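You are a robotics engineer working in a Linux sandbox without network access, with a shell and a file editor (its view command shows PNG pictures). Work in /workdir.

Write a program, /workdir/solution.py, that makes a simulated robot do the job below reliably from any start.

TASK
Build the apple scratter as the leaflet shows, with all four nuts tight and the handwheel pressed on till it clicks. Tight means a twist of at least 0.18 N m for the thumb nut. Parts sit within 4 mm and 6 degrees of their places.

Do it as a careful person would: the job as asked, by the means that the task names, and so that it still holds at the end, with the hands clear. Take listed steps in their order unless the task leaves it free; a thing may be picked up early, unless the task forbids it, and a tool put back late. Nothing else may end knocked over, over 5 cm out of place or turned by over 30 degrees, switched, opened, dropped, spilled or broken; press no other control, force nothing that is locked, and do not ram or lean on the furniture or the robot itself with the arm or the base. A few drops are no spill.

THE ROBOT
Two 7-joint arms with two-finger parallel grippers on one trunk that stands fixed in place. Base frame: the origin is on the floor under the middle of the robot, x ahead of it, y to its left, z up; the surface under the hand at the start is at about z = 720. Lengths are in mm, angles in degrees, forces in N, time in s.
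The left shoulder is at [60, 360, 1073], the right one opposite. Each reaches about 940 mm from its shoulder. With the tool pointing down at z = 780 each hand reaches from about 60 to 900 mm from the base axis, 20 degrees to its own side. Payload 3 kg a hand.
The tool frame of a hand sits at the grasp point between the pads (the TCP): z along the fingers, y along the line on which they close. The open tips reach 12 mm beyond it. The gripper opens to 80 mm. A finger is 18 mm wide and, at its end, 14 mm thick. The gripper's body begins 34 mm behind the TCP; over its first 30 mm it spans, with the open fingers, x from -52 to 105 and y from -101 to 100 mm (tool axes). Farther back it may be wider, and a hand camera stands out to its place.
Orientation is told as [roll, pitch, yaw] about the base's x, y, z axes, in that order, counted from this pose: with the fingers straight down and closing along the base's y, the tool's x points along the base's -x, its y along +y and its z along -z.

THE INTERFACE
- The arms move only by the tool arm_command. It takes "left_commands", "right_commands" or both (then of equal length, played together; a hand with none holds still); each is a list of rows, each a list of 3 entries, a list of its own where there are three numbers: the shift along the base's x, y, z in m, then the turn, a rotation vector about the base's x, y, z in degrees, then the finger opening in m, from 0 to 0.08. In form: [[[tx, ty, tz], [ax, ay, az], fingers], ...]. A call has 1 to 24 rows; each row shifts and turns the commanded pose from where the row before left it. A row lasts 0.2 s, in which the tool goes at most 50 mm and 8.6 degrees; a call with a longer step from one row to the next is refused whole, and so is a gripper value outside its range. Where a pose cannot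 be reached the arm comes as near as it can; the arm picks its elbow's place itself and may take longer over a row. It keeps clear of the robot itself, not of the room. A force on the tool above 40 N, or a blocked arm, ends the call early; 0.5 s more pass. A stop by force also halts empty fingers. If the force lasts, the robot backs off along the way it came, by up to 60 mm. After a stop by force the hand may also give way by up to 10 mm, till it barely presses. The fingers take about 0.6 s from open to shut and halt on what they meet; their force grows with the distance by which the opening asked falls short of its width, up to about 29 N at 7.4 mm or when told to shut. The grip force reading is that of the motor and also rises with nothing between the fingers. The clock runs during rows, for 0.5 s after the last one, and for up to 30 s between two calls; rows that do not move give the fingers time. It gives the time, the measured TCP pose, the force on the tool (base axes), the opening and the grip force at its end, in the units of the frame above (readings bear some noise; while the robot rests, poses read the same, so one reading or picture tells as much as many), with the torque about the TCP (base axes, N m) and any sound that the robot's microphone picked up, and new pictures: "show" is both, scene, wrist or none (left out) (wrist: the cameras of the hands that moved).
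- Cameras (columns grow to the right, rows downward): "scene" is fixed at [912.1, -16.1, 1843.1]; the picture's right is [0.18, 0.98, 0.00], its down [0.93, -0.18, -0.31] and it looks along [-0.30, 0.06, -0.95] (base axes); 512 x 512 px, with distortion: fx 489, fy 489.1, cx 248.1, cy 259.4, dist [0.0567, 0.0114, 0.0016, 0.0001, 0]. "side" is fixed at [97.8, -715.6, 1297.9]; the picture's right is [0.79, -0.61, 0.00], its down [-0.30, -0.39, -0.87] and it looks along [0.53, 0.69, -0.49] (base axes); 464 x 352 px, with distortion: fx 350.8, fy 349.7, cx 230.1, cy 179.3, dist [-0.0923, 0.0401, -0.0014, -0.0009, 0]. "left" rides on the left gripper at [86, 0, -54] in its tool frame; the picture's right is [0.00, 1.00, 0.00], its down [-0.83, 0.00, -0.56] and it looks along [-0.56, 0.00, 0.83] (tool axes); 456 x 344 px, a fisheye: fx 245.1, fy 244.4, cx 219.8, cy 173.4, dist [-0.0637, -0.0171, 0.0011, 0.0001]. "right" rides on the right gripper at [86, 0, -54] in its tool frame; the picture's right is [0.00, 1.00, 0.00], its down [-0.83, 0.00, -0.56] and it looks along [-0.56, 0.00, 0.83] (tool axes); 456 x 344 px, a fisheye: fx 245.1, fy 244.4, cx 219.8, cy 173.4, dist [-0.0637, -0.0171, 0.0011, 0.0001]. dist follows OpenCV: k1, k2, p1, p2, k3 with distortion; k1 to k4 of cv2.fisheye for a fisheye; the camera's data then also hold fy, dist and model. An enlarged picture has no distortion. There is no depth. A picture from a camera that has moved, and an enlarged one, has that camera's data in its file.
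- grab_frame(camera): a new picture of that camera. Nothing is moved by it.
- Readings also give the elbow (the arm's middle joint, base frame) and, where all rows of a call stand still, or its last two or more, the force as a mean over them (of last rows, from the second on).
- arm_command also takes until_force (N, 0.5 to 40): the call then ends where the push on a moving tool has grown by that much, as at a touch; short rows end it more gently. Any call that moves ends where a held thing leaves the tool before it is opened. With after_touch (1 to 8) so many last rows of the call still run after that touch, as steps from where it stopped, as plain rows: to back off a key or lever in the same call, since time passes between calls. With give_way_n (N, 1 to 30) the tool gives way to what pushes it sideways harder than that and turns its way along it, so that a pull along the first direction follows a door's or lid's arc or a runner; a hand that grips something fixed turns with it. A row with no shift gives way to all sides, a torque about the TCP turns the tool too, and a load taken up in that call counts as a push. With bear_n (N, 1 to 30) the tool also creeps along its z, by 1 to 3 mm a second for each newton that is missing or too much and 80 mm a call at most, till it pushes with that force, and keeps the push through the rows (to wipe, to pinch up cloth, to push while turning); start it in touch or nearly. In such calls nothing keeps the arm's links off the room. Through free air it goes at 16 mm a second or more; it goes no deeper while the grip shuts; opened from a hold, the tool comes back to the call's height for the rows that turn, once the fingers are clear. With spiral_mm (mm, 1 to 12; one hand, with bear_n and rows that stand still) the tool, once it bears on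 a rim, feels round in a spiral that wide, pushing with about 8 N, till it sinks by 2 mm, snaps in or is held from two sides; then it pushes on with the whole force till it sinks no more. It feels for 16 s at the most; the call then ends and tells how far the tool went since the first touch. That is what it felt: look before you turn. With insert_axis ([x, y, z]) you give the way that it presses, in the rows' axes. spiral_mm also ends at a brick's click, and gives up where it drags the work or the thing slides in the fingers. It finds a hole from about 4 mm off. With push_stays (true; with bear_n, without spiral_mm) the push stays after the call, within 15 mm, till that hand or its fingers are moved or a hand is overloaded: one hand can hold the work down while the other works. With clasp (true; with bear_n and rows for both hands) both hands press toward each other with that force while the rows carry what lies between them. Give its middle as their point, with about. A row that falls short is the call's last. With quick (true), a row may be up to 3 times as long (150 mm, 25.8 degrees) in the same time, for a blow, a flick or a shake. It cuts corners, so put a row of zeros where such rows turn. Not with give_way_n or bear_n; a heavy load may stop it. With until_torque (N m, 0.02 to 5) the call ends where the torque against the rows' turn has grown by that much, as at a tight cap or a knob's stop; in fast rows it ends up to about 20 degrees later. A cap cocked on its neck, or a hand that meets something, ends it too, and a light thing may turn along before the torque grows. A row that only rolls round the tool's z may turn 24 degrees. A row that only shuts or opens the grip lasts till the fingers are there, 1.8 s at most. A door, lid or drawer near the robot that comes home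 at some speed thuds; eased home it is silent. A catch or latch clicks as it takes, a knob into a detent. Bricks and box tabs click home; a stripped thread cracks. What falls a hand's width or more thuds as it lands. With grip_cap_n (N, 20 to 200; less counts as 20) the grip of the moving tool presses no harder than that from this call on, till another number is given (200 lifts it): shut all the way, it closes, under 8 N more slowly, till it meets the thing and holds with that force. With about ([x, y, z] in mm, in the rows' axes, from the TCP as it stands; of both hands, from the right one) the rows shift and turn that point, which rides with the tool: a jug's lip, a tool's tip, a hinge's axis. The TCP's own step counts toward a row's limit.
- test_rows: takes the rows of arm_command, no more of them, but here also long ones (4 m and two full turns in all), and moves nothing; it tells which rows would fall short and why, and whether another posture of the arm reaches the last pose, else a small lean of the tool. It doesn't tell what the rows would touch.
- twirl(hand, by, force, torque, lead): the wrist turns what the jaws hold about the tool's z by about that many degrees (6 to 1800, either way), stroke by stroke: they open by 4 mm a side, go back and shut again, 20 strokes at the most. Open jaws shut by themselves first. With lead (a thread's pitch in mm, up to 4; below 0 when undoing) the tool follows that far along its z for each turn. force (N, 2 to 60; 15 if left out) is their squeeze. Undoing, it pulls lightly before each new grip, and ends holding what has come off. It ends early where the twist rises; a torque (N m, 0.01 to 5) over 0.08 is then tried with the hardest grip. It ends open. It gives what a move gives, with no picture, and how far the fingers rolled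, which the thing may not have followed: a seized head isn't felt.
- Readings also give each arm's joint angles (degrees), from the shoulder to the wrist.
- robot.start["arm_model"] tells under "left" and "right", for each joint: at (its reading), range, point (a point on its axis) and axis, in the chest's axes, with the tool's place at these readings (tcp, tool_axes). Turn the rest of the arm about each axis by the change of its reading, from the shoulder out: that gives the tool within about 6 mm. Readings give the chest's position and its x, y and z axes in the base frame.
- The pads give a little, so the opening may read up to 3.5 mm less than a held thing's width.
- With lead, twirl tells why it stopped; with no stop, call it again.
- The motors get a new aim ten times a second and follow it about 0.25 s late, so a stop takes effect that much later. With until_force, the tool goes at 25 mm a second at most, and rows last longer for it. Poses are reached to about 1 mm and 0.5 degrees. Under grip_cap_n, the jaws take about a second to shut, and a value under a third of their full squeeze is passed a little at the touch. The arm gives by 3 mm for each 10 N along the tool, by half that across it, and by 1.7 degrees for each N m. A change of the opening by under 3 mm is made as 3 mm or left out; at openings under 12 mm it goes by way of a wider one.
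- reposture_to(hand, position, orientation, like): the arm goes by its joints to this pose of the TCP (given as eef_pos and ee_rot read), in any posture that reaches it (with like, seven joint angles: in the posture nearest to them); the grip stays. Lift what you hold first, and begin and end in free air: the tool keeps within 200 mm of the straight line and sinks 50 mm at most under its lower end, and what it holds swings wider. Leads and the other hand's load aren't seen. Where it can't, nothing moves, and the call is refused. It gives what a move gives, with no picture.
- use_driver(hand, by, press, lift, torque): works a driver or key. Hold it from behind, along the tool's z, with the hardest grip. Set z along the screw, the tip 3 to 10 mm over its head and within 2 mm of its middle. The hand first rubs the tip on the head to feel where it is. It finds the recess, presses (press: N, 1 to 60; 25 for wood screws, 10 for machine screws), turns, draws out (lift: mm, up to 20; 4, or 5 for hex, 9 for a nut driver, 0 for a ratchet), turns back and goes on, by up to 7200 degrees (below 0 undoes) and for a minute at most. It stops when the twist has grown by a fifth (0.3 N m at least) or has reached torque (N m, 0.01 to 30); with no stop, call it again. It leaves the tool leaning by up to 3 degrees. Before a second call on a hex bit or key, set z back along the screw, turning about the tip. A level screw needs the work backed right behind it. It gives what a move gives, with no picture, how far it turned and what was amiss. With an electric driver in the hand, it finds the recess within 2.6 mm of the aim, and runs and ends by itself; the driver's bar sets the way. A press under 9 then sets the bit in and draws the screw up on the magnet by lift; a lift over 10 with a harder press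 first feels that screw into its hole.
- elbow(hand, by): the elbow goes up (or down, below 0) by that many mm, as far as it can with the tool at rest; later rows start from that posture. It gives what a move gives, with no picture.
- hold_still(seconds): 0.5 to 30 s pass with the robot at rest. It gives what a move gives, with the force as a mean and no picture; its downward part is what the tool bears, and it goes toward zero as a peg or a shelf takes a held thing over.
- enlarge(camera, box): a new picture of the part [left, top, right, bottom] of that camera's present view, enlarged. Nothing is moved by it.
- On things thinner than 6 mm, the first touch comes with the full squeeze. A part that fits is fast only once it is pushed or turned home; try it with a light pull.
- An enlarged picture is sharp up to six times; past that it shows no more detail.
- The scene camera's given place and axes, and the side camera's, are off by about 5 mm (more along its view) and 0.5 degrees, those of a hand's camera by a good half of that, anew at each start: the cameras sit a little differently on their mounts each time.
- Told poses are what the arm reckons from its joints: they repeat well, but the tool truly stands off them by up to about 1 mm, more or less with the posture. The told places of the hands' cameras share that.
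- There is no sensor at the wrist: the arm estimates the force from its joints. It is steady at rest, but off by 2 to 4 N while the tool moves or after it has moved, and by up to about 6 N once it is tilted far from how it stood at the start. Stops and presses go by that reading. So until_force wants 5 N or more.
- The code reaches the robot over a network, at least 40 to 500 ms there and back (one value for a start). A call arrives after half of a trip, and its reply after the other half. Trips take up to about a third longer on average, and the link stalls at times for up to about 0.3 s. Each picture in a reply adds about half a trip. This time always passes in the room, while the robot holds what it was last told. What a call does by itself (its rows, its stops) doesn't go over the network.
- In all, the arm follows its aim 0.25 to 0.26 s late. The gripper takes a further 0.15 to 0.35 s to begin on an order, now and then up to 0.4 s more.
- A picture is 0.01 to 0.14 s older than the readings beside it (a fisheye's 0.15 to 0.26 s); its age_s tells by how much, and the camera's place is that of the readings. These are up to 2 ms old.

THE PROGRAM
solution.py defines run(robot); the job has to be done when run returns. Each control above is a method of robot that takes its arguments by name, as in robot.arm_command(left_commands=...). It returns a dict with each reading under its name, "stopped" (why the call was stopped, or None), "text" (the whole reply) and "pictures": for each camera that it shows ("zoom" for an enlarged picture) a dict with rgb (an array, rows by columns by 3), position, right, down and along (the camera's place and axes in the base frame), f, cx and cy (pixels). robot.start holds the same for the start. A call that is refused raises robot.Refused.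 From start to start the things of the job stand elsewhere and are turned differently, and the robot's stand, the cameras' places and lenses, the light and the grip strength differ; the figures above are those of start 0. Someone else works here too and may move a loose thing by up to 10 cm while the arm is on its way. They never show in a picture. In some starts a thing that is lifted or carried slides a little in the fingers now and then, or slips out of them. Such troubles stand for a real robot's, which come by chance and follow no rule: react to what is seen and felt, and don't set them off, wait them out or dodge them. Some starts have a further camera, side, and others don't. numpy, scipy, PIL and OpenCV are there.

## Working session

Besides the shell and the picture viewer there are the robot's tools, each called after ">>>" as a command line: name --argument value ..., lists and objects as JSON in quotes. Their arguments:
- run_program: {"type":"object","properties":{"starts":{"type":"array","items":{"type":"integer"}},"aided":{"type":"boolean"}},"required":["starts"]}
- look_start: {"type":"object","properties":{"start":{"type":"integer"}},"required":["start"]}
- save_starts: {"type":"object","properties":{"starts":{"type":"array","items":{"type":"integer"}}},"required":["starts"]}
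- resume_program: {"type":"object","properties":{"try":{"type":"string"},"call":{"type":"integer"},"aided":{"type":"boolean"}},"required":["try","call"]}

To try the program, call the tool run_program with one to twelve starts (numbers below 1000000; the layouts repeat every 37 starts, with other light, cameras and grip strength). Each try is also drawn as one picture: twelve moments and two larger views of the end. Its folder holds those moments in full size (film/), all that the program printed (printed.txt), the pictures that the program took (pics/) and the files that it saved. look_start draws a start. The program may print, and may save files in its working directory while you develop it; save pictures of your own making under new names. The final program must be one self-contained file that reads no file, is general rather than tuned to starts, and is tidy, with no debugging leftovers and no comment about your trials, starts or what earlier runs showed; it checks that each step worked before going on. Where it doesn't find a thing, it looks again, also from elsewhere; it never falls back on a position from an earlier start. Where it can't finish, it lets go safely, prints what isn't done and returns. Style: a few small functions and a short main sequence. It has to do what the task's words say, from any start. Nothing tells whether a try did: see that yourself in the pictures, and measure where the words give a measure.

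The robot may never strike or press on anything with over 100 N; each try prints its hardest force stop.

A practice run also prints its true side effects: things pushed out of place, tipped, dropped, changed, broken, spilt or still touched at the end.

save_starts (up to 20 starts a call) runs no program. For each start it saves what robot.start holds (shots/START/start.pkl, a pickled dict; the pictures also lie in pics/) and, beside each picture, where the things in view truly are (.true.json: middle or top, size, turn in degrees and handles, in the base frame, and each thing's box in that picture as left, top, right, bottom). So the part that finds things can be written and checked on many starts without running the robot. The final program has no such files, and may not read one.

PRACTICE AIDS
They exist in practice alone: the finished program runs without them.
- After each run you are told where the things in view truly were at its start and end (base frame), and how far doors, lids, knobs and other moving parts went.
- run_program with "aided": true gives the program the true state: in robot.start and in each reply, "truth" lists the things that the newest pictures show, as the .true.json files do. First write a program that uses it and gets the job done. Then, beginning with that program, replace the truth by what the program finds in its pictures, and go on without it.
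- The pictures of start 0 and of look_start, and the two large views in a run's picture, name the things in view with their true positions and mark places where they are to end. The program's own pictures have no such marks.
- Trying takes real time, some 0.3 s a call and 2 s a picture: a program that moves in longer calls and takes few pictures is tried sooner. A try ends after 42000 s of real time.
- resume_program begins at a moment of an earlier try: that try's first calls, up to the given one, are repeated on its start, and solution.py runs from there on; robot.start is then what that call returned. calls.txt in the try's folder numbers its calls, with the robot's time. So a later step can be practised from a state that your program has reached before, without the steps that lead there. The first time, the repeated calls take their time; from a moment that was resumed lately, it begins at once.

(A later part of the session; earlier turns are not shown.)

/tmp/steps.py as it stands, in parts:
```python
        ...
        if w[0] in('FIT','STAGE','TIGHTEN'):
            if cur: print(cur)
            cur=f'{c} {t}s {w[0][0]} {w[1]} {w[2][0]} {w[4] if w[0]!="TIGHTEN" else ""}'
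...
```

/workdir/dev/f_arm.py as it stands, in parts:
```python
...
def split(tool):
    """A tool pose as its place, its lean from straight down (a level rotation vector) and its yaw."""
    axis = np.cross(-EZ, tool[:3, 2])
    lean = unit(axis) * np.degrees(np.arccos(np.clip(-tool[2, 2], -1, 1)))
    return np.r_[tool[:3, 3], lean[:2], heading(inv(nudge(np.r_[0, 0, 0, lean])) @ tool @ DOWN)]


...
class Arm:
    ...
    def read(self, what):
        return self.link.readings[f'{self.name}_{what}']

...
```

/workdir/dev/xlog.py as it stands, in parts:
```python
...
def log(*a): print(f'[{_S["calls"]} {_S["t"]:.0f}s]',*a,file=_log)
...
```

>>> run_program --starts '[37,40,41,43,44,45,48,50,51,53,57,60]'

```text
start 37: the program ran to its end; ended at 3610 s after 1780 calls; force stops 0; side effects: none; picture: runs/022_start37/film.png
truly, at the start (base frame, mm): scratter base middle [624.0, 47.0, 801.0], turned -102.0 degrees; pulp dish middle [713.0, 443.0, 735.0], turned 170.0 degrees; oak cheek middle [566.0, 181.0, 770.0], turned -93.0 degrees; top rail middle [585.0, -92.0, 731.0], turned -94.0 degrees; bronze bush middle [439.0, 39.0, 733.0], turned -150.0 degrees; oak cheek middle [571.0, 238.0, 770.0], turned 90.0 degrees; top rail middle [508.0, -144.0, 731.0], turned -90.0 degrees; bronze bush middle [317.0, -88.0, 733.0], turned -82.0 degrees; breast board middle [550.0, 350.0, 768.0], turned 0.0 degrees; breast board middle [550.0, 310.0, 768.0], turned 0.0 degrees; studded drum middle [741.0, 259.0, 758.0], turned 180.0 degrees; green hopper middle [526.0, -296.0, 751.0], turned 30.0 degrees; thumb nut middle [640.0, -143.0, 731.0], turned 31.0 degrees; thumb nut middle [786.0, -4.0, 731.0], turned -24.0 degrees; thumb nut middle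 [790.0, -60.0, 731.0], turned -126.0 degrees; thumb nut middle [786.0, 98.0, 731.0], turned -17.0 degrees
truly, at the end (base frame, mm): scratter base middle [625.0, 48.0, 801.0], turned -104.0 degrees; pulp dish middle [625.0, 47.0, 750.0], turned -104.0 degrees; oak cheek middle [640.0, 106.0, 790.0], turned 76.0 degrees; top rail middle [610.0, -10.0, 851.0], turned 76.0 degrees; bronze bush middle [640.0, 106.0, 827.0], turned -104.0 degrees; oak cheek middle [611.0, -10.0, 790.0], turned -104.0 degrees; top rail middle [640.0, 106.0, 851.0], turned -104.0 degrees; bronze bush middle [611.0, -11.0, 827.0], turned -104.0 degrees; breast board middle [663.0, 39.0, 820.0], turned -104.0 degrees; breast board middle [589.0, 57.0, 820.0], turned -104.0 degrees; studded drum middle [622.0, 33.0, 833.0], turned 166.0 degrees; green hopper middle [626.0, 48.0, 893.0], turned 77.0 degrees; thumb nut middle [717.0, 87.0, 881.0], turned 121.0 degrees; thumb nut middle [688.0, -29.0, 881.0], turned -149.0 degrees; thumb nut middle [533.0, 8.0, 881.0], turned 10.0 degrees; thumb nut middle [561.0, 125.0, 881.0], turned -46.0 degrees
Trouble: the left hand was stopped: stopped in row 5 (left hand): the held thing left the tool; the commanded pose is now the measured one
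Trouble: the left hand was stopped: stopped in row 7 (left hand): the held thing left the tool; the commanded pose is now the measured one
Trouble: the right hand was stopped: stopped in row 24 (right hand): the held thing left the tool; the commanded pose is now the measured one
Trouble: no way to take a wheel to its place
Trouble: no way to take a wheel to its place
Trouble: no way to take a wheel to its place
Trouble: the wheel is not where it was
Trouble: no way to take a wheel to its place
Trouble: no way to take a wheel to its place
Trouble: no way to take a wheel to its place
Trouble: the wheel is not where it was
Trouble: no way to take a wheel to its place
Trouble: no way to take a wheel to its place
Trouble: no way to take a wheel to its place
Not done: wheel

start 40: the program ran to its end; ended at 1589 s after 798 calls; force stops 0; side effects: none; picture: runs/022_start40/film.png
truly, at the start (base frame, mm): scratter base middle [621.0, 11.0, 801.0], turned -92.0 degrees; pulp dish middle [541.0, 424.0, 735.0], turned -109.0 degrees; oak cheek middle [611.0, 141.0, 770.0], turned -90.0 degrees; top rail middle [711.0, -124.0, 731.0], turned -96.0 degrees; bronze bush middle [427.0, -306.0, 733.0], turned -82.0 degrees; oak cheek middle [611.0, 201.0, 770.0], turned 86.0 degrees; top rail middle [601.0, -179.0, 731.0], turned -88.0 degrees; bronze bush middle [445.0, 29.0, 733.0], turned 105.0 degrees; breast board middle [600.0, 300.0, 768.0], turned 0.0 degrees; breast board middle [600.0, 260.0, 768.0], turned 0.0 degrees; studded drum middle [791.0, 209.0, 758.0], turned 180.0 degrees; green hopper middle [611.0, -373.0, 751.0], turned -83.0 degrees; thumb nut middle [847.0, -44.0, 731.0], turned -20.0 degrees; thumb nut middle [829.0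, 31.0, 731.0], turned -49.0 degrees; thumb nut middle [793.0, -70.0, 731.0], turned -105.0 degrees; thumb nut middle [607.0, -251.0, 731.0], turned 137.0 degrees
truly, at the end (base frame, mm): scratter base middle [622.0, 11.0, 801.0], turned -92.0 degrees; pulp dish middle [541.0, 424.0, 735.0], turned -109.0 degrees; oak cheek middle [379.0, 240.0, 770.0], turned 180.0 degrees; top rail middle [711.0, -124.0, 731.0], turned -96.0 degrees; bronze bush middle [427.0, -306.0, 733.0], turned -82.0 degrees; oak cheek middle [611.0, 201.0, 770.0], turned 86.0 degrees; top rail middle [601.0, -179.0, 731.0], turned -88.0 degrees; bronze bush middle [445.0, 29.0, 733.0], turned 105.0 degrees; breast board middle [600.0, 300.0, 768.0], turned 0.0 degrees; breast board middle [600.0, 260.0, 768.0], turned 0.0 degrees; studded drum middle [791.0, 209.0, 758.0], turned 180.0 degrees; green hopper middle [611.0, -373.0, 751.0], turned -83.0 degrees; thumb nut middle [339.0, -220.0, 731.0], turned 68.0 degrees; thumb nut middle [842.0, 53.0, 733.0], turned -31.0 degrees; thumb nut middle [400.0, -100.0, 731.0], turned 53.0 degrees; thumb nut middle [607.0, -251.0, 731.0], turned 137.0 degrees
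Trouble: the nut is not in the fingers
Trouble: the nut is not where it was
Trouble: the nut is not where it was
Trouble: the nut is not where it was
Trouble: the nut is not where it was
Trouble: the nut is not where it was
Trouble: the nut is not where it was
Trouble: the nut is not where it was
Trouble: the nut is not where it was
Trouble: the nut is not where it was
Trouble: the nut is not where it was
Trouble: the nut is not where it was
Trouble: the nut is not where it was
Trouble: the nut is not where it was
Not done: dish, cheek, cheek, bush, bush, board, board, drum, rail, rail, hopper, nut, nut, nut, nut, wheel

start 41: the program ran to its end; ended at 2392 s after 1115 calls; force stops 0; side effects: none; picture: runs/022_start41/film.png
truly, at the start (base frame, mm): scratter base middle [632.0, 49.0, 801.0], turned -92.0 degrees; pulp dish middle [502.0, 472.0, 735.0], turned 122.0 degrees; oak cheek middle [538.0, 188.0, 770.0], turned -93.0 degrees; top rail middle [624.0, -121.0, 731.0], turned -60.0 degrees; bronze bush middle [784.0, -352.0, 733.0], turned 145.0 degrees; oak cheek middle [573.0, 251.0, 770.0], turned 81.0 degrees; top rail middle [376.0, 60.0, 731.0], turned -48.0 degrees; bronze bush middle [482.0, -308.0, 733.0], turned 69.0 degrees; breast board middle [600.0, 350.0, 768.0], turned 0.0 degrees; breast board middle [600.0, 310.0, 768.0], turned 0.0 degrees; studded drum middle [791.0, 259.0, 758.0], turned 180.0 degrees; green hopper middle [654.0, -301.0, 751.0], turned -2.0 degrees; thumb nut middle [833.0, -97.0, 731.0], turned -113.0 degrees; thumb nut middle [707.0, 259.0, 731.0], turned 69.0 degrees; thumb nut middle [826.0, -9.0, 731.0], turned -155.0 degrees; thumb nut middle [792.0, 66.0, 731.0], turned 15.0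 degrees
truly, at the end (base frame, mm): scratter base middle [632.0, 51.0, 801.0], turned -93.0 degrees; pulp dish middle [633.0, 50.0, 750.0], turned -93.0 degrees; oak cheek middle [629.0, -10.0, 790.0], turned -93.0 degrees; top rail middle [630.0, -9.0, 851.0], turned -93.0 degrees; bronze bush middle [637.0, 111.0, 827.0], turned -93.0 degrees; oak cheek middle [636.0, 111.0, 790.0], turned 87.0 degrees; top rail middle [636.0, 110.0, 851.0], turned 87.0 degrees; bronze bush middle [630.0, -9.0, 827.0], turned 87.0 degrees; breast board middle [671.0, 49.0, 820.0], turned -94.0 degrees; breast board middle [595.0, 53.0, 820.0], turned -93.0 degrees; studded drum middle [633.0, 34.0, 833.0], turned 177.0 degrees; green hopper middle [633.0, 51.0, 893.0], turned 87.0 degrees; thumb nut middle [709.0, -13.0, 881.0], turned -5.0 degrees; thumb nut middle [715.0, 106.0, 881.0], turned -84.0 degrees; thumb nut middle [555.0, 115.0, 881.0], turned -125.0 degrees; thumb nut middle [549.0, -5.0, 881.0], turned -13.0 degrees
Trouble: the left hand was stopped: stopped in row 11 (left hand): the held thing left the tool; the commanded pose is now the measured one
Trouble: the left hand was stopped: stopped in row 4 (left hand): the held thing left the tool; the commanded pose is now the measured one
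Trouble: the right hand was stopped: stopped in row 6 (right hand): the held thing left the tool; the commanded pose is now the measured one
The scratter is built.

start 43: the program ran to its end; ended at 2596 s after 1003 calls; force stops 0; side effects: none; picture: runs/022_start43/film.png
truly, at the start (base frame, mm): scratter base middle [590.0, -46.0, 801.0], turned -87.0 degrees; pulp dish middle [645.0, 421.0, 735.0], turned 141.0 degrees; oak cheek middle [513.0, 86.0, 770.0], turned -89.0 degrees; top rail middle [550.0, -205.0, 731.0], turned -87.0 degrees; bronze bush middle [428.0, -317.0, 733.0], turned -20.0 degrees; oak cheek middle [571.0, 167.0, 770.0], turned 89.0 degrees; top rail middle [791.0, -59.0, 731.0], turned -2.0 degrees; bronze bush middle [444.0, -453.0, 733.0], turned -46.0 degrees; breast board middle [550.0, 250.0, 768.0], turned 0.0 degrees; breast board middle [550.0, 210.0, 768.0], turned 0.0 degrees; studded drum middle [741.0, 159.0, 758.0], turned 180.0 degrees; green hopper middle [585.0, -378.0, 751.0], turned 5.0 degrees; thumb nut middle [807.0, 152.0, 731.0], turned 71.0 degrees; thumb nut middle [642.0, 89.0, 731.0], turned 79.0 degrees; thumb nut middle [770.0, -203.0, 731.0], turned 102.0 degrees; thumb nut middle [399.0, -63.0, 731.0], turned -39.0 degrees
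truly, at the end (base frame, mm): scratter base middle [588.0, -48.0, 801.0], turned -89.0 degrees; pulp dish middle [588.0, -47.0, 750.0], turned 91.0 degrees; oak cheek middle [588.0, -107.0, 790.0], turned -89.0 degrees; top rail middle [589.0, -107.0, 851.0], turned -89.0 degrees; bronze bush middle [587.0, 12.0, 827.0], turned -89.0 degrees; oak cheek middle [587.0, 12.0, 790.0], turned 91.0 degrees; top rail middle [587.0, 13.0, 851.0], turned -89.0 degrees; bronze bush middle [589.0, -107.0, 827.0], turned -89.0 degrees; breast board middle [550.0, -48.0, 820.0], turned -89.0 degrees; breast board middle [625.0, -47.0, 820.0], turned -90.0 degrees; studded drum middle [588.0, -64.0, 833.0], turned -179.0 degrees; green hopper middle [589.0, -47.0, 893.0], turned 91.0 degrees; thumb nut middle [507.0, 11.0, 881.0], turned 25.0 degrees; thumb nut middle [667.0, 14.0, 881.0], turned -10.0 degrees; thumb nut middle [669.0, -106.0, 881.0], turned -166.0 degrees; thumb nut middle [509.0, -109.0, 881.0], turned -53.0 degrees
Trouble: the right hand was stopped: stopped in row 14 (right hand): the held thing left the tool; the commanded pose is now the measured one
The scratter is built.

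start 44: the program ran to its end; ended at 2078 s after 972 calls; force stops 0; side effects: none; picture: runs/022_start44/film.png
truly, at the start (base frame, mm): scratter base middle [629.0, 19.0, 801.0], turned -87.0 degrees; pulp dish middle [753.0, 399.0, 735.0], turned 126.0 degrees; oak cheek middle [613.0, 153.0, 770.0], turned -88.0 degrees; top rail middle [439.0, 35.0, 731.0], turned 170.0 degrees; bronze bush middle [463.0, -246.0, 733.0], turned -6.0 degrees; oak cheek middle [638.0, 202.0, 770.0], turned 91.0 degrees; top rail middle [579.0, -193.0, 731.0], turned -6.0 degrees; bronze bush middle [819.0, -34.0, 733.0], turned 168.0 degrees; breast board middle [600.0, 300.0, 768.0], turned 0.0 degrees; breast board middle [600.0, 260.0, 768.0], turned 0.0 degrees; studded drum middle [791.0, 209.0, 758.0], turned 180.0 degrees; green hopper middle [654.0, -443.0, 751.0], turned -170.0 degrees; thumb nut middle [796.0, 40.0, 731.0], turned -12.0 degrees; thumb nut middle [794.0, -91.0, 731.0], turned 17.0 degrees; thumb nut middle [520.0, -126.0, 731.0], turned 99.0 degrees; thumb nut middle [523.0, -352.0, 731.0], turned 161.0 degrees
truly, at the end (base frame, mm): scratter base middle [628.0, 19.0, 801.0], turned -87.0 degrees; pulp dish middle [629.0, 18.0, 750.0], turned -87.0 degrees; oak cheek middle [632.0, -41.0, 790.0], turned -87.0 degrees; top rail middle [626.0, 79.0, 851.0], turned 93.0 degrees; bronze bush middle [632.0, -41.0, 827.0], turned -87.0 degrees; oak cheek middle [626.0, 79.0, 790.0], turned 93.0 degrees; top rail middle [632.0, -41.0, 851.0], turned -87.0 degrees; bronze bush middle [626.0, 79.0, 827.0], turned 93.0 degrees; breast board middle [667.0, 20.0, 820.0], turned -87.0 degrees; breast board middle [591.0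, 16.0, 820.0], turned -87.0 degrees; studded drum middle [630.0, 2.0, 833.0], turned -177.0 degrees; green hopper middle [629.0, 19.0, 893.0], turned -87.0 degrees; thumb nut middle [705.0, 83.0, 881.0], turned 141.0 degrees; thumb nut middle [545.0, 75.0, 881.0], turned 63.0 degrees; thumb nut middle [711.0, -36.0, 881.0], turned 177.0 degrees; thumb nut middle [551.0, -45.0, 881.0], turned 153.0 degrees
Trouble: the bush is not in the fingers
The scratter is built.

start 45: the program ran to its end; ended at 2639 s after 1264 calls; force stops 0; side effects: none; picture: runs/022_start45/film.png
truly, at the start (base frame, mm): scratter base middle [592.0, -75.0, 801.0], turned -92.0 degrees; pulp dish middle [610.0, 366.0, 735.0], turned -150.0 degrees; oak cheek middle [578.0, 65.0, 770.0], turned -79.0 degrees; top rail middle [357.0, -73.0, 731.0], turned 2.0 degrees; bronze bush middle [717.0, -261.0, 733.0], turned 11.0 degrees; oak cheek middle [589.0, 163.0, 770.0], turned 95.0 degrees; top rail middle [591.0, -257.0, 731.0], turned -90.0 degrees; bronze bush middle [310.0, -294.0, 733.0], turned 19.0 degrees; breast board middle [550.0, 250.0, 768.0], turned 0.0 degrees; breast board middle [550.0, 210.0, 768.0], turned 0.0 degrees; studded drum middle [741.0, 159.0, 758.0], turned 180.0 degrees; green hopper middle [635.0, -419.0, 751.0], turned 150.0 degrees; thumb nut middle [709.0, -206.0, 731.0], turned 135.0 degrees; thumb nut middle [755.0, -93.0, 731.0], turned -15.0 degrees; thumb nut middle [626.0, -211.0, 731.0], turned -9.0 degrees; thumb nut middle [781.0, -251.0, 731.0], turned 54.0 degrees
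truly, at the end (base frame, mm): scratter base middle [592.0, -76.0, 801.0], turned -92.0 degrees; pulp dish middle [593.0, -76.0, 750.0], turned -92.0 degrees; oak cheek middle [590.0, -136.0, 790.0], turned -92.0 degrees; top rail middle [591.0, -136.0, 851.0], turned -92.0 degrees; bronze bush middle [591.0, -136.0, 827.0], turned -92.0 degrees; oak cheek middle [595.0, -16.0, 790.0], turned 88.0 degrees; top rail middle [595.0, -15.0, 851.0], turned -92.0 degrees; bronze bush middle [595.0, -16.0, 827.0], turned 88.0 degrees; breast board middle [555.0, -75.0, 820.0], turned -92.0 degrees; breast board middle [631.0, -78.0, 820.0], turned -92.0 degrees; studded drum middle [592.0, -93.0, 833.0], turned 178.0 degrees; green hopper middle [593.0, -76.0, 893.0], turned -92.0 degrees; thumb nut middle [674.0, -19.0, 881.0], turned -155.0 degrees; thumb nut middle [510.0, -132.0, 881.0], turned -36.0 degrees; thumb nut middle [514.0, -13.0, 881.0], turned -71.0 degrees; thumb nut middle [670.0, -138.0, 881.0], turned 157.0 degrees
Trouble: the right hand falls short
Trouble: the nut does not go in
Trouble: the hand does not get at the wheel
The scratter is built.

start 48: the program ran to its end; ended at 1972 s after 928 calls; force stops 0; side effects: none; picture: runs/022_start48/film.png
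truly, at the start (base frame, mm): scratter base middle [512.0, 4.0, 801.0], turned 77.0 degrees; pulp dish middle [549.0, 411.0, 735.0], turned 20.0 degrees; oak cheek middle [605.0, 147.0, 770.0], turned -93.0 degrees; top rail middle [615.0, -137.0, 731.0], turned -92.0 degrees; bronze bush middle [456.0, -371.0, 733.0], turned 160.0 degrees; oak cheek middle [598.0, 211.0, 770.0], turned 83.0 degrees; top rail middle [685.0, -201.0, 731.0], turned -78.0 degrees; bronze bush middle [380.0, -215.0, 733.0], turned 21.0 degrees; breast board middle [600.0, 300.0, 768.0], turned 0.0 degrees; breast board middle [600.0, 260.0, 768.0], turned 0.0 degrees; studded drum middle [791.0, 209.0, 758.0], turned 180.0 degrees; green hopper middle [623.0, -370.0, 751.0], turned 18.0 degrees; thumb nut middle [719.0, 20.0, 731.0], turned 146.0 degrees; thumb nut middle [771.0, -11.0, 731.0], turned 3.0 degrees; thumb nut middle [753.0, -102.0, 731.0], turned -144.0 degrees; thumb nut middle [810.0, -121.0, 731.0], turned 122.0 degrees
truly, at the end (base frame, mm): scratter base middle [511.0, 2.0, 801.0], turned 76.0 degrees; pulp dish middle [512.0, 1.0, 750.0], turned 76.0 degrees; oak cheek middle [498.0, -57.0, 790.0], turned -104.0 degrees; top rail middle [526.0, 60.0, 851.0], turned 76.0 degrees; bronze bush middle [526.0, 60.0, 827.0], turned 76.0 degrees; oak cheek middle [526.0, 60.0, 790.0], turned 76.0 degrees; top rail middle [498.0, -56.0, 851.0], turned 76.0 degrees; bronze bush middle [498.0, -58.0, 827.0], turned -104.0 degrees; breast board middle [549.0, -7.0, 820.0], turned -104.0 degrees; breast board middle [475.0, 9.0, 820.0], turned -104.0 degrees; studded drum middle [516.0, 18.0, 833.0], turned -14.0 degrees; green hopper middle [512.0, 2.0, 893.0],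 turned 76.0 degrees; thumb nut middle [448.0, 79.0, 881.0], turned 141.0 degrees; thumb nut middle [603.0, 41.0, 881.0], turned 89.0 degrees; thumb nut middle [419.0, -37.0, 881.0], turned 176.0 degrees; thumb nut middle [575.0, -75.0, 881.0], turned -159.0 degrees
The scratter is built.

start 50: the program ran to its end; ended at 2283 s after 1107 calls; force stops 0; side effects: none; picture: runs/022_start50/film.png
truly, at the start (base frame, mm): scratter base middle [626.0, 111.0, 801.0], turned -92.0 degrees; pulp dish middle [674.0, 580.0, 735.0], turned -40.0 degrees; oak cheek middle [582.0, 233.0, 770.0], turned -92.0 degrees; top rail middle [383.0, -54.0, 731.0], turned -92.0 degrees; bronze bush middle [547.0, -50.0, 733.0], turned 40.0 degrees; oak cheek middle [554.0, 299.0, 770.0], turned 81.0 degrees; top rail middle [421.0, 103.0, 731.0], turned 2.0 degrees; bronze bush middle [374.0, -116.0, 733.0], turned 135.0 degrees; breast board middle [550.0, 400.0, 768.0], turned 0.0 degrees; breast board middle [550.0, 360.0, 768.0], turned 0.0 degrees; studded drum middle [741.0, 309.0, 758.0], turned 180.0 degrees; green hopper middle [573.0, -249.0, 751.0], turned -172.0 degrees; thumb nut middle [581.0, -105.0, 731.0], turned -99.0 degrees; thumb nut middle [809.0, -7.0, 731.0], turned 91.0 degrees; thumb nut middle [712.0, -50.0, 731.0], turned 94.0 degrees; thumb nut middle [800.0, 174.0, 731.0], turned -87.0 degrees
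truly, at the end (base frame, mm): scratter base middle [625.0, 111.0, 801.0], turned -92.0 degrees; pulp dish middle [625.0, 112.0, 750.0], turned -92.0 degrees; oak cheek middle [623.0, 52.0, 790.0], turned -92.0 degrees; top rail middle [623.0, 52.0, 851.0], turned -92.0 degrees; bronze bush middle [623.0, 52.0, 827.0], turned 88.0 degrees; oak cheek middle [628.0, 172.0, 790.0], turned 88.0 degrees; top rail middle [628.0, 171.0, 851.0], turned 88.0 degrees; bronze bush middle [628.0, 173.0, 827.0], turned -92.0 degrees; breast board middle [664.0, 111.0, 820.0], turned -93.0 degrees; breast board middle [588.0, 114.0, 820.0], turned -93.0 degrees; studded drum middle [624.0, 95.0, 833.0], turned -2.0 degrees; green hopper middle [626.0, 112.0, 893.0], turned -92.0 degrees; thumb nut middle [547.0, 174.0, 881.0], turned -176.0 degrees; thumb nut middle [543.0, 54.0, 881.0], turned -57.0 degrees; thumb nut middle [703.0, 49.0, 881.0], turned 133.0 degrees; thumb nut middle [707.0, 169.0, 881.0], turned 180.0 degrees
Trouble: the bush is not in the fingers
Trouble: the hand does not get at the nut
Trouble: the hand does not get at the nut
Trouble: the hand does not get at the nut
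Trouble: the right hand was stopped: stopped in row 8 (right hand): the held thing left the tool; the commanded pose is now the measured one
The scratter is built.

start 51: the program ran to its end; ended at 1368 s after 648 calls; force stops 0; side effects: none; picture: runs/022_start51/film.png
truly, at the start (base frame, mm): scratter base middle [597.0, 52.0, 801.0], turned -88.0 degrees; pulp dish middle [642.0, 506.0, 735.0], turned 4.0 degrees; oak cheek middle [612.0, 203.0, 770.0], turned -89.0 degrees; top rail middle [686.0, -73.0, 731.0], turned -82.0 degrees; bronze bush middle [455.0, -237.0, 733.0], turned 40.0 degrees; oak cheek middle [675.0, 250.0, 770.0], turned 88.0 degrees; top rail middle [502.0, -142.0, 731.0], turned 88.0 degrees; bronze bush middle [850.0, -262.0, 733.0], turned 178.0 degrees; breast board middle [650.0, 350.0, 768.0], turned 0.0 degrees; breast board middle [650.0, 310.0, 768.0], turned 0.0 degrees; studded drum middle [841.0, 259.0, 758.0], turned 180.0 degrees; green hopper middle [663.0, -282.0, 751.0], turned -1.0 degrees; thumb nut middle [743.0, 15.0, 731.0], turned 17.0 degrees; thumb nut middle [770.0, 335.0, 731.0], turned -46.0 degrees; thumb nut middle [812.0, 18.0, 731.0], turned -150.0 degrees; thumb nut middle [864.0, -139.0, 731.0], turned 75.0 degrees
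truly, at the end (base frame, mm): scratter base middle [597.0, 52.0, 801.0], turned -88.0 degrees; pulp dish middle [642.0, 506.0, 735.0], turned 4.0 degrees; oak cheek middle [612.0, 203.0, 770.0], turned -89.0 degrees; top rail middle [686.0, -73.0, 731.0], turned -82.0 degrees; bronze bush middle [455.0, -237.0, 733.0], turned 40.0 degrees; oak cheek middle [675.0, 250.0, 770.0], turned 88.0 degrees; top rail middle [502.0, -142.0, 731.0], turned 88.0 degrees; bronze bush middle [850.0, -264.0, 733.0], turned -178.0 degrees; breast board middle [650.0, 350.0, 768.0], turned 0.0 degrees; breast board middle [650.0, 310.0, 768.0], turned 0.0 degrees; studded drum middle [841.0, 259.0, 758.0], turned 180.0 degrees; green hopper middle [663.0, -282.0, 751.0], turned -1.0 degrees; thumb nut middle [380.0, 59.0, 731.0], turned 40.0 degrees; thumb nut middle [770.0, 335.0, 731.0], turned -46.0 degrees; thumb nut middle [812.0, 18.0, 731.0], turned -150.0 degrees; thumb nut middle [401.0, 199.0, 731.0], turned -112.0 degrees
Trouble: the bush is not in the fingers
Trouble: the bush is not in the fingers
Trouble: the bush is not in the fingers
Trouble: the bush is not in the fingers
Trouble: the bush is not in the fingers
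Trouble: the bush is not in the fingers
Trouble: the bush is not in the fingers
Trouble: the bush is not in the fingers
Trouble: the bush is not in the fingers
Trouble: the bush is not in the fingers
Trouble: the bush is not in the fingers
Trouble: the bush is not in the fingers
Trouble: the bush is not in the fingers
Trouble: the bush is not in the fingers
Not done: dish, cheek, cheek, bush, bush, board, board, drum, rail, rail, hopper, nut, nut, nut, nut, wheel

start 53: the program ran to its end; ended at 2076 s after 953 calls; force stops 0; side effects: none; picture: runs/022_start53/film.png
truly, at the start (base frame, mm): scratter base middle [384.0, -56.0, 801.0], turned -114.0 degrees; pulp dish middle [704.0, 396.0, 735.0], turned 178.0 degrees; oak cheek middle [572.0, 100.0, 770.0], turned -87.0 degrees; top rail middle [562.0, -243.0, 731.0], turned 114.0 degrees; bronze bush middle [478.0, -365.0, 733.0], turned -128.0 degrees; oak cheek middle [583.0, 160.0, 770.0], turned 90.0 degrees; top rail middle [638.0, -43.0, 731.0], turned -101.0 degrees; bronze bush middle [375.0, -314.0, 733.0], turned 157.0 degrees; breast board middle [550.0, 250.0, 768.0], turned 0.0 degrees; breast board middle [550.0, 210.0, 768.0], turned 0.0 degrees; studded drum middle [741.0, 159.0, 758.0], turned 180.0 degrees; green hopper middle [621.0, -420.0, 751.0], turned 171.0 degrees; thumb nut middle [833.0, 219.0, 731.0], turned -24.0 degrees; thumb nut middle [772.0, 18.0, 731.0], turned 96.0 degrees; thumb nut middle [733.0, -127.0, 731.0], turned 61.0 degrees; thumb nut middle [595.0, -157.0, 731.0], turned 146.0 degrees
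truly, at the end (base frame, mm): scratter base middle [385.0, -56.0, 801.0], turned -115.0 degrees; pulp dish middle [385.0, -56.0, 750.0], turned -115.0 degrees; oak cheek middle [360.0, -110.0, 790.0], turned -115.0 degrees; top rail middle [360.0, -110.0, 851.0], turned 65.0 degrees; bronze bush middle [359.0, -110.0, 827.0], turned -115.0 degrees; oak cheek middle [411.0, -2.0, 790.0], turned 65.0 degrees; top rail middle [411.0, -2.0, 851.0], turned 64.0 degrees; bronze bush middle [411.0, -1.0, 827.0], turned -115.0 degrees; breast board middle [351.0, -40.0, 820.0], turned -115.0 degrees; breast board middle [419.0, -72.0, 820.0], turned -115.0 degrees; studded drum middle [378.0, -71.0, 833.0], turned 155.0 degrees; green hopper middle [386.0, -56.0, 893.0], turned -115.0 degrees; thumb nut middle [483.0, -36.0, 881.0], turned 154.0 degrees; thumb nut middle [431.0, -144.0, 881.0], turned -70.0 degrees; thumb nut middle [287.0, -76.0, 881.0], turned 11.0 degrees; thumb nut middle [338.0, 33.0, 881.0], turned 142.0 degrees
Trouble: the left hand was stopped: stopped in row 7 (left hand): the held thing left the tool; the commanded pose is now the measured one
The scratter is built.

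start 57: the program ran to its end; ended at 1654 s after 852 calls; force stops 0; side effects: none; picture: runs/022_start57/film.png
truly, at the start (base frame, mm): scratter base middle [628.0, 40.0, 801.0], turned -95.0 degrees; pulp dish middle [436.0, 498.0, 735.0], turned 55.0 degrees; oak cheek middle [557.0, 189.0, 770.0], turned -93.0 degrees; top rail middle [427.0, 113.0, 731.0], turned 2.0 degrees; bronze bush middle [700.0, -87.0, 733.0], turned -145.0 degrees; oak cheek middle [486.0, 241.0, 770.0], turned 91.0 degrees; top rail middle [291.0, -248.0, 731.0], turned 52.0 degrees; bronze bush middle [528.0, -87.0, 733.0], turned 151.0 degrees; breast board middle [550.0, 350.0, 768.0], turned 0.0 degrees; breast board middle [550.0, 310.0, 768.0], turned 0.0 degrees; studded drum middle [741.0, 259.0, 758.0], turned 180.0 degrees; green hopper middle [569.0, -274.0, 751.0], turned -2.0 degrees; thumb nut middle [802.0, -39.0, 731.0], turned 180.0 degrees; thumb nut middle [781.0, 60.0, 731.0], turned 122.0 degrees; thumb nut middle [679.0, -193.0, 731.0], turned 171.0 degrees; thumb nut middle [693.0, -269.0, 731.0], turned -1.0 degrees
truly, at the end (base frame, mm): scratter base middle [628.0, 40.0, 801.0], turned -95.0 degrees; pulp dish middle [628.0, 36.0, 753.0], turned 84.0 degrees; oak cheek middle [340.0, -52.0, 770.0], turned 0.0 degrees; top rail middle [427.0, 113.0, 731.0], turned 2.0 degrees; bronze bush middle [440.0, -60.0, 733.0], turned -45.0 degrees; oak cheek middle [486.0, 241.0, 770.0], turned 91.0 degrees; top rail middle [291.0, -248.0, 731.0], turned 52.0 degrees; bronze bush middle [528.0, -87.0, 733.0], turned 151.0 degrees; breast board middle [550.0, 350.0, 768.0], turned 0.0 degrees; breast board middle [550.0,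 310.0, 768.0], turned 0.0 degrees; studded drum middle [741.0, 259.0, 758.0], turned 180.0 degrees; green hopper middle [569.0, -274.0, 751.0], turned -2.0 degrees; thumb nut middle [720.0, -440.0, 731.0], turned 68.0 degrees; thumb nut middle [680.0, 459.0, 731.0], turned -138.0 degrees; thumb nut middle [679.0, -193.0, 731.0], turned 171.0 degrees; thumb nut middle [693.0, -269.0, 731.0], turned -1.0 degrees
Trouble: the left hand was stopped: stopped in row 7 (left hand): the held thing left the tool; the commanded pose is now the measured one
Trouble: the bush is not where it was
Trouble: the left hand was stopped: stopped in row 24 (left hand): the held thing left the tool; the commanded pose is now the measured one
Trouble: no way to take a dish to its place
Trouble: no way to take a dish to its place
Trouble: no way to take a dish to its place
Trouble: the dish is not where it was
Trouble: no way to take a dish to its place
Trouble: no way to take a dish to its place
Trouble: no way to take a dish to its place
Trouble: the dish is not where it was
Trouble: the dish is not where it was
Trouble: no way to take a dish to its place
Trouble: the dish is not where it was
Not done: dish, cheek, cheek, bush, bush, board, board, drum, rail, rail, hopper, nut, nut, nut, nut, wheel

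start 60: the program ran to its end; ended at 2208 s after 963 calls; force stops 0; side effects: none; picture: runs/022_start60/film.png
truly, at the start (base frame, mm): scratter base middle [655.0, -7.0, 801.0], turned -90.0 degrees; pulp dish middle [727.0, 391.0, 735.0], turned 97.0 degrees; oak cheek middle [610.0, 111.0, 770.0], turned -91.0 degrees; top rail middle [435.0, -129.0, 731.0], turned 10.0 degrees; bronze bush middle [473.0, -360.0, 733.0], turned -174.0 degrees; oak cheek middle [642.0, 201.0, 770.0], turned 83.0 degrees; top rail middle [626.0, -196.0, 731.0], turned -92.0 degrees; bronze bush middle [417.0, -347.0, 733.0], turned -34.0 degrees; breast board middle [600.0, 300.0, 768.0], turned 0.0 degrees; breast board middle [600.0, 260.0, 768.0], turned 0.0 degrees; studded drum middle [791.0, 209.0, 758.0], turned 180.0 degrees; green hopper middle [668.0, -373.0, 751.0], turned -17.0 degrees; thumb nut middle [817.0, -13.0, 731.0], turned 113.0 degrees; thumb nut middle [644.0, -142.0, 731.0], turned 177.0 degrees; thumb nut middle [836.0, -64.0, 731.0], turned -107.0 degrees; thumb nut middle [734.0, -137.0, 731.0], turned 46.0 degrees
truly, at the end (base frame, mm): scratter base middle [655.0, -5.0, 801.0], turned -90.0 degrees; pulp dish middle [656.0, -6.0, 750.0], turned 90.0 degrees; oak cheek middle [654.0, -65.0, 790.0], turned -90.0 degrees; top rail middle [655.0, 54.0, 851.0], turned 90.0 degrees; bronze bush middle [656.0, 56.0, 827.0], turned 90.0 degrees; oak cheek middle [656.0, 55.0, 790.0], turned 90.0 degrees; top rail middle [655.0, -66.0, 851.0], turned -90.0 degrees; bronze bush middle [655.0, -65.0, 827.0], turned -91.0 degrees; breast board middle [617.0, -5.0, 820.0], turned -91.0 degrees; breast board middle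 [693.0, -5.0, 820.0], turned -90.0 degrees; studded drum middle [656.0, -22.0, 833.0], turned 180.0 degrees; green hopper middle [656.0, -5.0, 893.0], turned 90.0 degrees; thumb nut middle [735.0, 54.0, 881.0], turned -70.0 degrees; thumb nut middle [575.0, 55.0, 881.0], turned 121.0 degrees; thumb nut middle [734.0, -66.0, 881.0], turned -137.0 degrees; thumb nut middle [574.0, -65.0, 881.0], turned -71.0 degrees
The scratter is built.
```

```bash
cd /workdir; cat > /tmp/tr.py <<'E'
import re,sys
for f in sys.argv[1:]:
    print('==',f); L=open(f'/workdir/runs/{f}/log.txt').read().split('\n'); last=None; n=0
    for i,l in enumerate(L):
        w=l.split()
        if len(w)>2 and w[2] in('FIT','STAGE','TIGHTEN'): last=i
        if 'left the tool' in l:
            print(re.sub(r' tool \(.*','',L[last])[:110]); print('     ',re.sub(r'STOP.*heard','',l)[:200])
            for m in L[i+1:i+6]:
                if 'heard' in m and 'None F' not in m: print('        ',m[:150])
            for m in L[i+1:]:
                if 'FOUND' in m:
                    k=L[last].split()[3]; print('      ',m.split()[3],re.findall(k+r'\(\S*\)',m)); break
E
python3 /tmp/tr.py 022_start{37,41,43,50,53,57}
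```

```text
== 022_start37
[297 573s] FIT bush left score 5.9 from (438.6 39.3 719.8 | -0.0 -0.0 28.1)
      [309 593s]       arm_command in ['pick', 'must_go']  None F [0.8, -0.7, -0.4] T [0.18, 0.17, -0.08] at [439.7, 38.8, 769.5]
       True ['bush(317,-88,99)', 'bush(440,38,29)']
[297 573s] FIT bush left score 5.9 from (438.6 39.3 719.8 | -0.0 -0.0 28.1)
      [309 593s] TROUBLE in carry_out the left hand was stopped: stopped in row 5 (left hand): the held thing left the tool; the commanded pose is now the measured one
       True ['bush(317,-88,99)', 'bush(440,38,29)']
[414 781s] FIT board left score 8.9 from (550.0 309.3 728.1 | -0.0 0.0 0.0)
      [425 800s]       arm_command in ['pick', 'must_go']  None F [0.5, -0.6, -1.0] T [0.09, 0.08, -0.02] at [550.1, 310.5, 828.2]
       True ['board(551,310,-0)', 'board(549,349,-0)']
[414 781s] FIT board left score 8.9 from (550.0 309.3 728.1 | -0.0 0.0 0.0)
      [425 800s] TROUBLE in carry_out the left hand was stopped: stopped in row 7 (left hand): the held thing left the tool; the commanded pose is now the measured one
       True ['board(551,310,-0)', 'board(549,349,-0)']
[962 2186s] FIT wheel right score 10.4 from (810.9 -308.1 719.9 | 0.0 -0.0 -126.0)
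      [975 2216s]       arm_command in ['travel', 'must_go']  thud F [3.8, 1.2, 1.8] T [-0.09, 0.29, -0.02] at [627.9, -171.0, 1041.8]
       False []
[962 2186s] FIT wheel right score 10.4 from (810.9 -308.1 719.9 | 0.0 -0.0 -126.0)
      [975 2216s] TROUBLE in travel the right hand was stopped: stopped in row 24 (right hand): the held thing left the tool; the commanded pose is now the measured one
       False []
== 022_start41
[166 329s] FIT dish left score 7.9 from (504.4 470.6 719.7 | 0.0 -0.0 121.9)
      [181 362s]       arm_command in ['travel', 'must_go']  thud F [-1.5, -0.3, -1.2] T [-0.04, -0.1, -0.03] at [516.6, 435.2, 927.6]
       True ['dish(509,431,143)']
[166 329s] FIT dish left score 7.9 from (504.4 470.6 719.7 | 0.0 -0.0 121.9)
      [181 362s] TROUBLE in travel the left hand was stopped: stopped in row 11 (left hand): the held thing left the tool; the commanded pose is now the measured one
       True ['dish(509,431,143)']
[520 964s] FIT rail left score 4.9 from (376.0 59.7 719.0 | 0.0 0.0 131.9)
      [534 988s]       arm_command in ['travel', 'must_go']  None F [-1.0, -0.6, 0.1] T [0.0, -0.35, 0.0] at [416.6, 97.7, 865.2]
       True ['rail(391,74,127)', 'rail(624,-121,120)']
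[520 964s] FIT rail left score 4.9 from (376.0 59.7 719.0 | 0.0 0.0 131.9)
      [534 988s] TROUBLE in travel the left hand was stopped: stopped in row 4 (left hand): the held thing left the tool; the commanded pose is now the measured one
       True ['rail(391,74,127)', 'rail(624,-121,120)']
[640 1187s] FIT hopper right score 11.9 from (653.8 -302.2 718.8 | -0.0 -0.0 -1.6)
      [648 1204s]       arm_command in ['pick', 'must_go']  None F [0.5, -1.5, 1.5] T [0.13, 0.06, -0.08] at [654.7, -300.7, 799.9]
       True ['hopper(655,-302,-1)']
[640 1187s] FIT hopper right score 11.9 from (653.8 -302.2 718.8 | -0.0 -0.0 -1.6)
      [648 1204s] TROUBLE in carry_out the right hand was stopped: stopped in row 6 (right hand): the held thing left the tool; the commanded pose is now the measured one
       True ['hopper(655,-302,-1)']
== 022_start43
[115 233s] STAGE bush right score 11.4 from (428.1 -315.6 720.0 | 0.0 0.0 158.6)
      [131 268s]       arm_command in ['travel', 'must_go']  thud F [-0.6, -1.0, -0.3] T [0.2, -0.01, -0.25] at [404.5, -237.0, 923.9]
       True ['bush(407,-250,13)', 'bush(444,-453,136)']
[115 233s] STAGE bush right score 11.4 from (428.1 -315.6 720.0 | 0.0 0.0 158.6)
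      [131 268s] TROUBLE in travel the right hand was stopped: stopped in row 14 (right hand): the held thing left the tool; the commanded pose is now the measured one
       True ['bush(407,-250,13)', 'bush(444,-453,136)']
== 022_start50
[1003 2108s] FIT wheel right score 10.4 from (379.8 -419.2 719.7 | -0.0 -0.0 0.1)
      [1015 2130s]       arm_command in ['travel', 'must_go']  thud F [-0.6, 0.9, -1.9] T [-0.08, -0.06, -0.12] at [407.4, -423.4, 977.4]
       True ['wheel(402,-419,3)']
[1003 2108s] FIT wheel right score 10.4 from (379.8 -419.2 719.7 | -0.0 -0.0 0.1)
      [1015 2130s] TROUBLE in travel the right hand was stopped: stopped in row 8 (right hand): the held thing left the tool; the commanded pose is now the measured one
       True ['wheel(402,-419,3)']
== 022_start53
[785 1678s] FIT nut left score 2.8 from (772.9 18.0 720.0 | -0.0 -0.0 -8.0)
      [797 1699s]       arm_command in ['travel', 'must_go']  thud F [0.4, 0.4, -1.4] T [-0.01, -0.03, 0.31] at [773.2, 17.6, 947.9]
       True ['nut(769,17,-8)']
[785 1678s] FIT nut left score 2.8 from (772.9 18.0 720.0 | -0.0 -0.0 -8.0)
      [797 1699s] TROUBLE in travel the left hand was stopped: stopped in row 7 (left hand): the held thing left the tool; the commanded pose is now the measured one
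       True ['nut(769,17,-8)']
== 022_start57
[60 93s] STAGE cheek left score 11.4 from (555.7 188.1 719.8 | 0.0 0.0 -92.6)
      [76 135s]       arm_command in ['travel', 'must_go']  None F [0.4, -1.5, 1.4] T [0.34, 0.23, 0.43] at [340.2, -10.7, 855.3]
       True ['cheek(485,241,92)', 'cheek(340,-52,0)']
[60 93s] STAGE cheek left score 11.4 from (555.7 188.1 719.8 | 0.0 0.0 -92.6)
      [76 135s] TROUBLE in travel the left hand was stopped: stopped in row 7 (left hand): the held thing left the tool; the commanded pose is now the measured one
       True ['cheek(485,241,92)', 'cheek(340,-52,0)']
[212 411s] FIT dish left score 7.9 from (437.0 498.0 719.5 | -0.0 0.0 54.5)
      [225 440s]       arm_command in ['travel', 'must_go']  thud F [2.8, 0.6, 2.8] T [-0.02, 0.22, 0.23] at [607.5, 82.0, 925.7]
       True ['dish(972,583,24)']
[212 411s] FIT dish left score 7.9 from (437.0 498.0 719.5 | -0.0 0.0 54.5)
      [225 440s] TROUBLE in travel the left hand was stopped: stopped in row 24 (left hand): the held thing left the tool; the commanded pose is now the measured one
       True ['dish(972,583,24)']
```

```bash
cd /workdir; sed -i 's/    print(cur)$/    print(cur)/' /tmp/steps.py; show(){ grep -n -B$3 -m1 "$2" runs/022_start$1/log.txt | grep -v joints | cut -c1-250; echo; }; show 40 "TROUBLE" 4; show 51 TROUBLE 4; show 44 TROUBLE 4; show 50 TROUBLE 4; grep -B4 TROUBLE runs/022_start45/log.txt | cut -c1-250; grep -B4 "get at" runs/022_start50/log.txt | cut -c1-250
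```

```text
34-[153 318s]    #17 sight [-0.22 -0.13 -0.    0.   -0.    0.  ] m=0.87/0.23
35-[153 318s] STAGE nut left score 4.0 from (829.4 32.1 720.0 | 0.0 -0.0 -8.0) tool (833.2 56.5 743.4 | -8.0 -20.0 -23.0) open 80 to (340.0 0.0 720.0 | 0.0 0.0 -45.0)
37-[161 339s]    #18 sight [ 0.4  -1.13  0.08 -0.   -0.    0.  ] m=0.83/0.55
38:[166 349s] TROUBLE in carry_out the nut is not in the fingers

16-[107 214s]    #9 sight [ 0.29  0.12 -0.05  0.   -0.    0.  ] m=0.87/0.38
17-[107 214s] STAGE bush right score 9.5 from (850.8 -262.0 719.5 | 0.0 -0.0 -3.5) tool (847.8 -261.9 743.9 | -0.0 10.0 176.5) open 44 to (340.0 -60.0 720.0 | 0.0 0.0 -45.0)
19-[113 230s]    #10 sight [-0.46 -0.16 -0.08 -0.   -0.    1.11] m=0.89/0.34
20:[122 248s] TROUBLE in carry_out the bush is not in the fingers

10-[81 150s]    #5 sight [-0.39  0.49 -0.01 -0.    0.    0.  ] m=0.86/0.45
11-[81 150s] STAGE bush right score 7.1 from (818.6 -33.4 719.8 | 0.0 0.0 167.2) tool (810.4 -56.2 744.2 | -8.0 10.0 167.2) open 80 to (360.0 -160.0 720.0 | 0.0 0.0 45.0)
13-[88 169s]    #6 sight [-0.23  0.55  0.09  0.   -0.    0.63] m=0.88/0.49
14:[93 178s] TROUBLE in carry_out the bush is not in the fingers

85-[291 524s]    #49 seen_off_seat [-0.25 -0.26 -0.33 -0.01 -0.01  0.05] m=0.72/0.34 [-0.02  0.08 -0.88 -0.4   0.05 -0.4 ] m=0.87/0.29
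86-[291 524s] FIT bush left score 4.4 from (546.3 -48.6 720.0 | -0.0 0.0 39.7) tool (546.3 -48.6 743.0 | -0.0 -0.0 -50.3) open 38 to (623.9 51.5 814.6 | 0.0 0.0 -91.6)
88-[296 533s]    #50 sight [-0.54 -1.59  0.16  0.   -0.    0.05] m=0.89/0.37
89:[302 544s] TROUBLE in carry_out the bush is not in the fingers

[145 292s] REFUSED reposture_to it found no way there; nothing moved
[146 295s]       joints [ 152.  -76. -132.   61.  -79.   40. -132.]
[147 295s]    #18 sight [ 2.07 -0.61  0.42  0.    0.   -1.25] m=0.76/0.50
[154 306s]    #19 feel gap 24.8 [ 1.07 -0.1  -0.43  0.41 -0.52 -0.82] m=0.72/0.40 [ 1.08 -0.09 -0.43  0.41 -0.54 -0.82] m=0.72/0.40
[157 316s] TROUBLE in travel the right hand falls short
--
[1012 2102s]    #225 feel gap 26.6 [-0.06  0.09  0.3   0.02  0.04  0.  ] m=0.94/0.34 [-0.26  0.09  0.45  0.02  0.03  0.  ] m=0.93/0.34
[1012 2102s]       off seat [ 0.27 -0.71 10.88  0.04 -0.09 -0.14] F [-0.7, -1.0, -1.2]
[1012 2102s]       off seat [ 0.27 -0.71 10.88  0.04 -0.09 -0.14] F [-0.7, -1.0, -1.2]
[1014 2103s]    #226 feel gap 26.6 [ 0.09  0.32 -0.49 -0.01 -0.12  0.  ] m=0.93/0.34 [ 0.29  0.31 -0.64 -0.01 -0.11  0.  ] m=0.93/0.34
[1014 2103s] TROUBLE in carry_out the nut does not go in
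--
[1156 2452s] FIT wheel right score 3.3 from (380.6 240.3 719.6 | 0.0 0.0 96.9) tool (380.6 240.3 742.1 | 0.0 0.0 76.9) open 40 to (588.2 -165.1 831.8 | 90.0 75.0 -2.4)
[1160 2462s]       joints [ 59.  43.   3.  95.  -3.  42. -13.]
[1161 2462s]    #254 sight [-0.12  0.23 -0.11  0.   -0.    0.  ] m=0.78/0.62
[1166 2473s]       arm_command in ['pick', 'descend'] STOP stopped in row 9 (right hand): the force on the tool changed by as much as was asked; the commanded pose now lies on the row's line, as far along as the tool go heard None F [-2.4, -2.3, -1.7
[1166 2473s] TROUBLE in carry_out the hand does not get at the wheel
[806 1673s] FIT nut left score 3.9 from (798.8 174.5 720.1 | 0.0 -0.0 -8.0) tool (798.8 174.5 742.1 | 0.0 -0.0 -23.0) open 38 to (707.4 168.4 871.0 | 0.0 0.0 -152.4)
[813 1692s]       joints [11. 58.  4. 67. -4. 56. -7.]
[814 1692s]    #164 sight [ 1.02 -0.19  0.02 -0.    0.   -0.  ] m=0.87/0.50
[817 1696s]       arm_command in ['pick', 'descend'] STOP stopped in row 7 (left hand): the arm was blocked (forearm on something outside); the commanded pose is now the measured one heard None F [1.8, 0.2, -0.1] T [-0.2, 0.31, -0.03] at [806.5, 172.
[817 1696s] TROUBLE in carry_out the hand does not get at the nut
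--
[844 1742s] FIT nut left score 4.9 from (799.2 174.1 720.1 | -0.0 -0.0 -8.0) tool (799.2 174.1 742.1 | 0.0 -0.0 -143.0) open 38 to (706.4 167.9 871.4 | 0.0 0.0 -152.0)
[848 1758s]       joints [  11.   58.    5.   67.   -6.   56. -127.]
[849 1758s]    #166 sight [-0.85 -0.68  0.06 -0.    0.   -0.  ] m=0.85/0.50
[854 1767s]       arm_command in ['pick', 'descend'] STOP stopped in row 7 (left hand): the arm was blocked (forearm on something outside); the commanded pose is now the measured one heard None F [0.2, 1.0, 0.2] T [-0.19, 0.14, -0.16] at [805.6, 171.
[854 1767s] TROUBLE in carry_out the hand does not get at the nut
--
[881 1808s] FIT nut left score 2.4 from (798.8 174.2 720.0 | -0.0 -0.0 -8.0) tool (798.8 174.2 742.0 | 0.0 0.0 -128.0) open 38 to (706.1 167.7 871.2 | 0.0 0.0 -152.0)
[887 1824s]       joints [  12.   58.    4.   67.   -4.   55. -112.]
[888 1824s]    #168 sight [-0.02 -0.7   0.05 -0.    0.   -0.  ] m=0.84/0.50
[891 1830s]       arm_command in ['pick', 'descend'] STOP stopped in row 8 (left hand): the arm was blocked (forearm on something outside); the commanded pose is now the measured one heard None F [0.7, 1.3, 1.7] T [-0.4, 0.33, -0.24] at [811.1, 170.9
[891 1830s] TROUBLE in carry_out the hand does not get at the nut
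```

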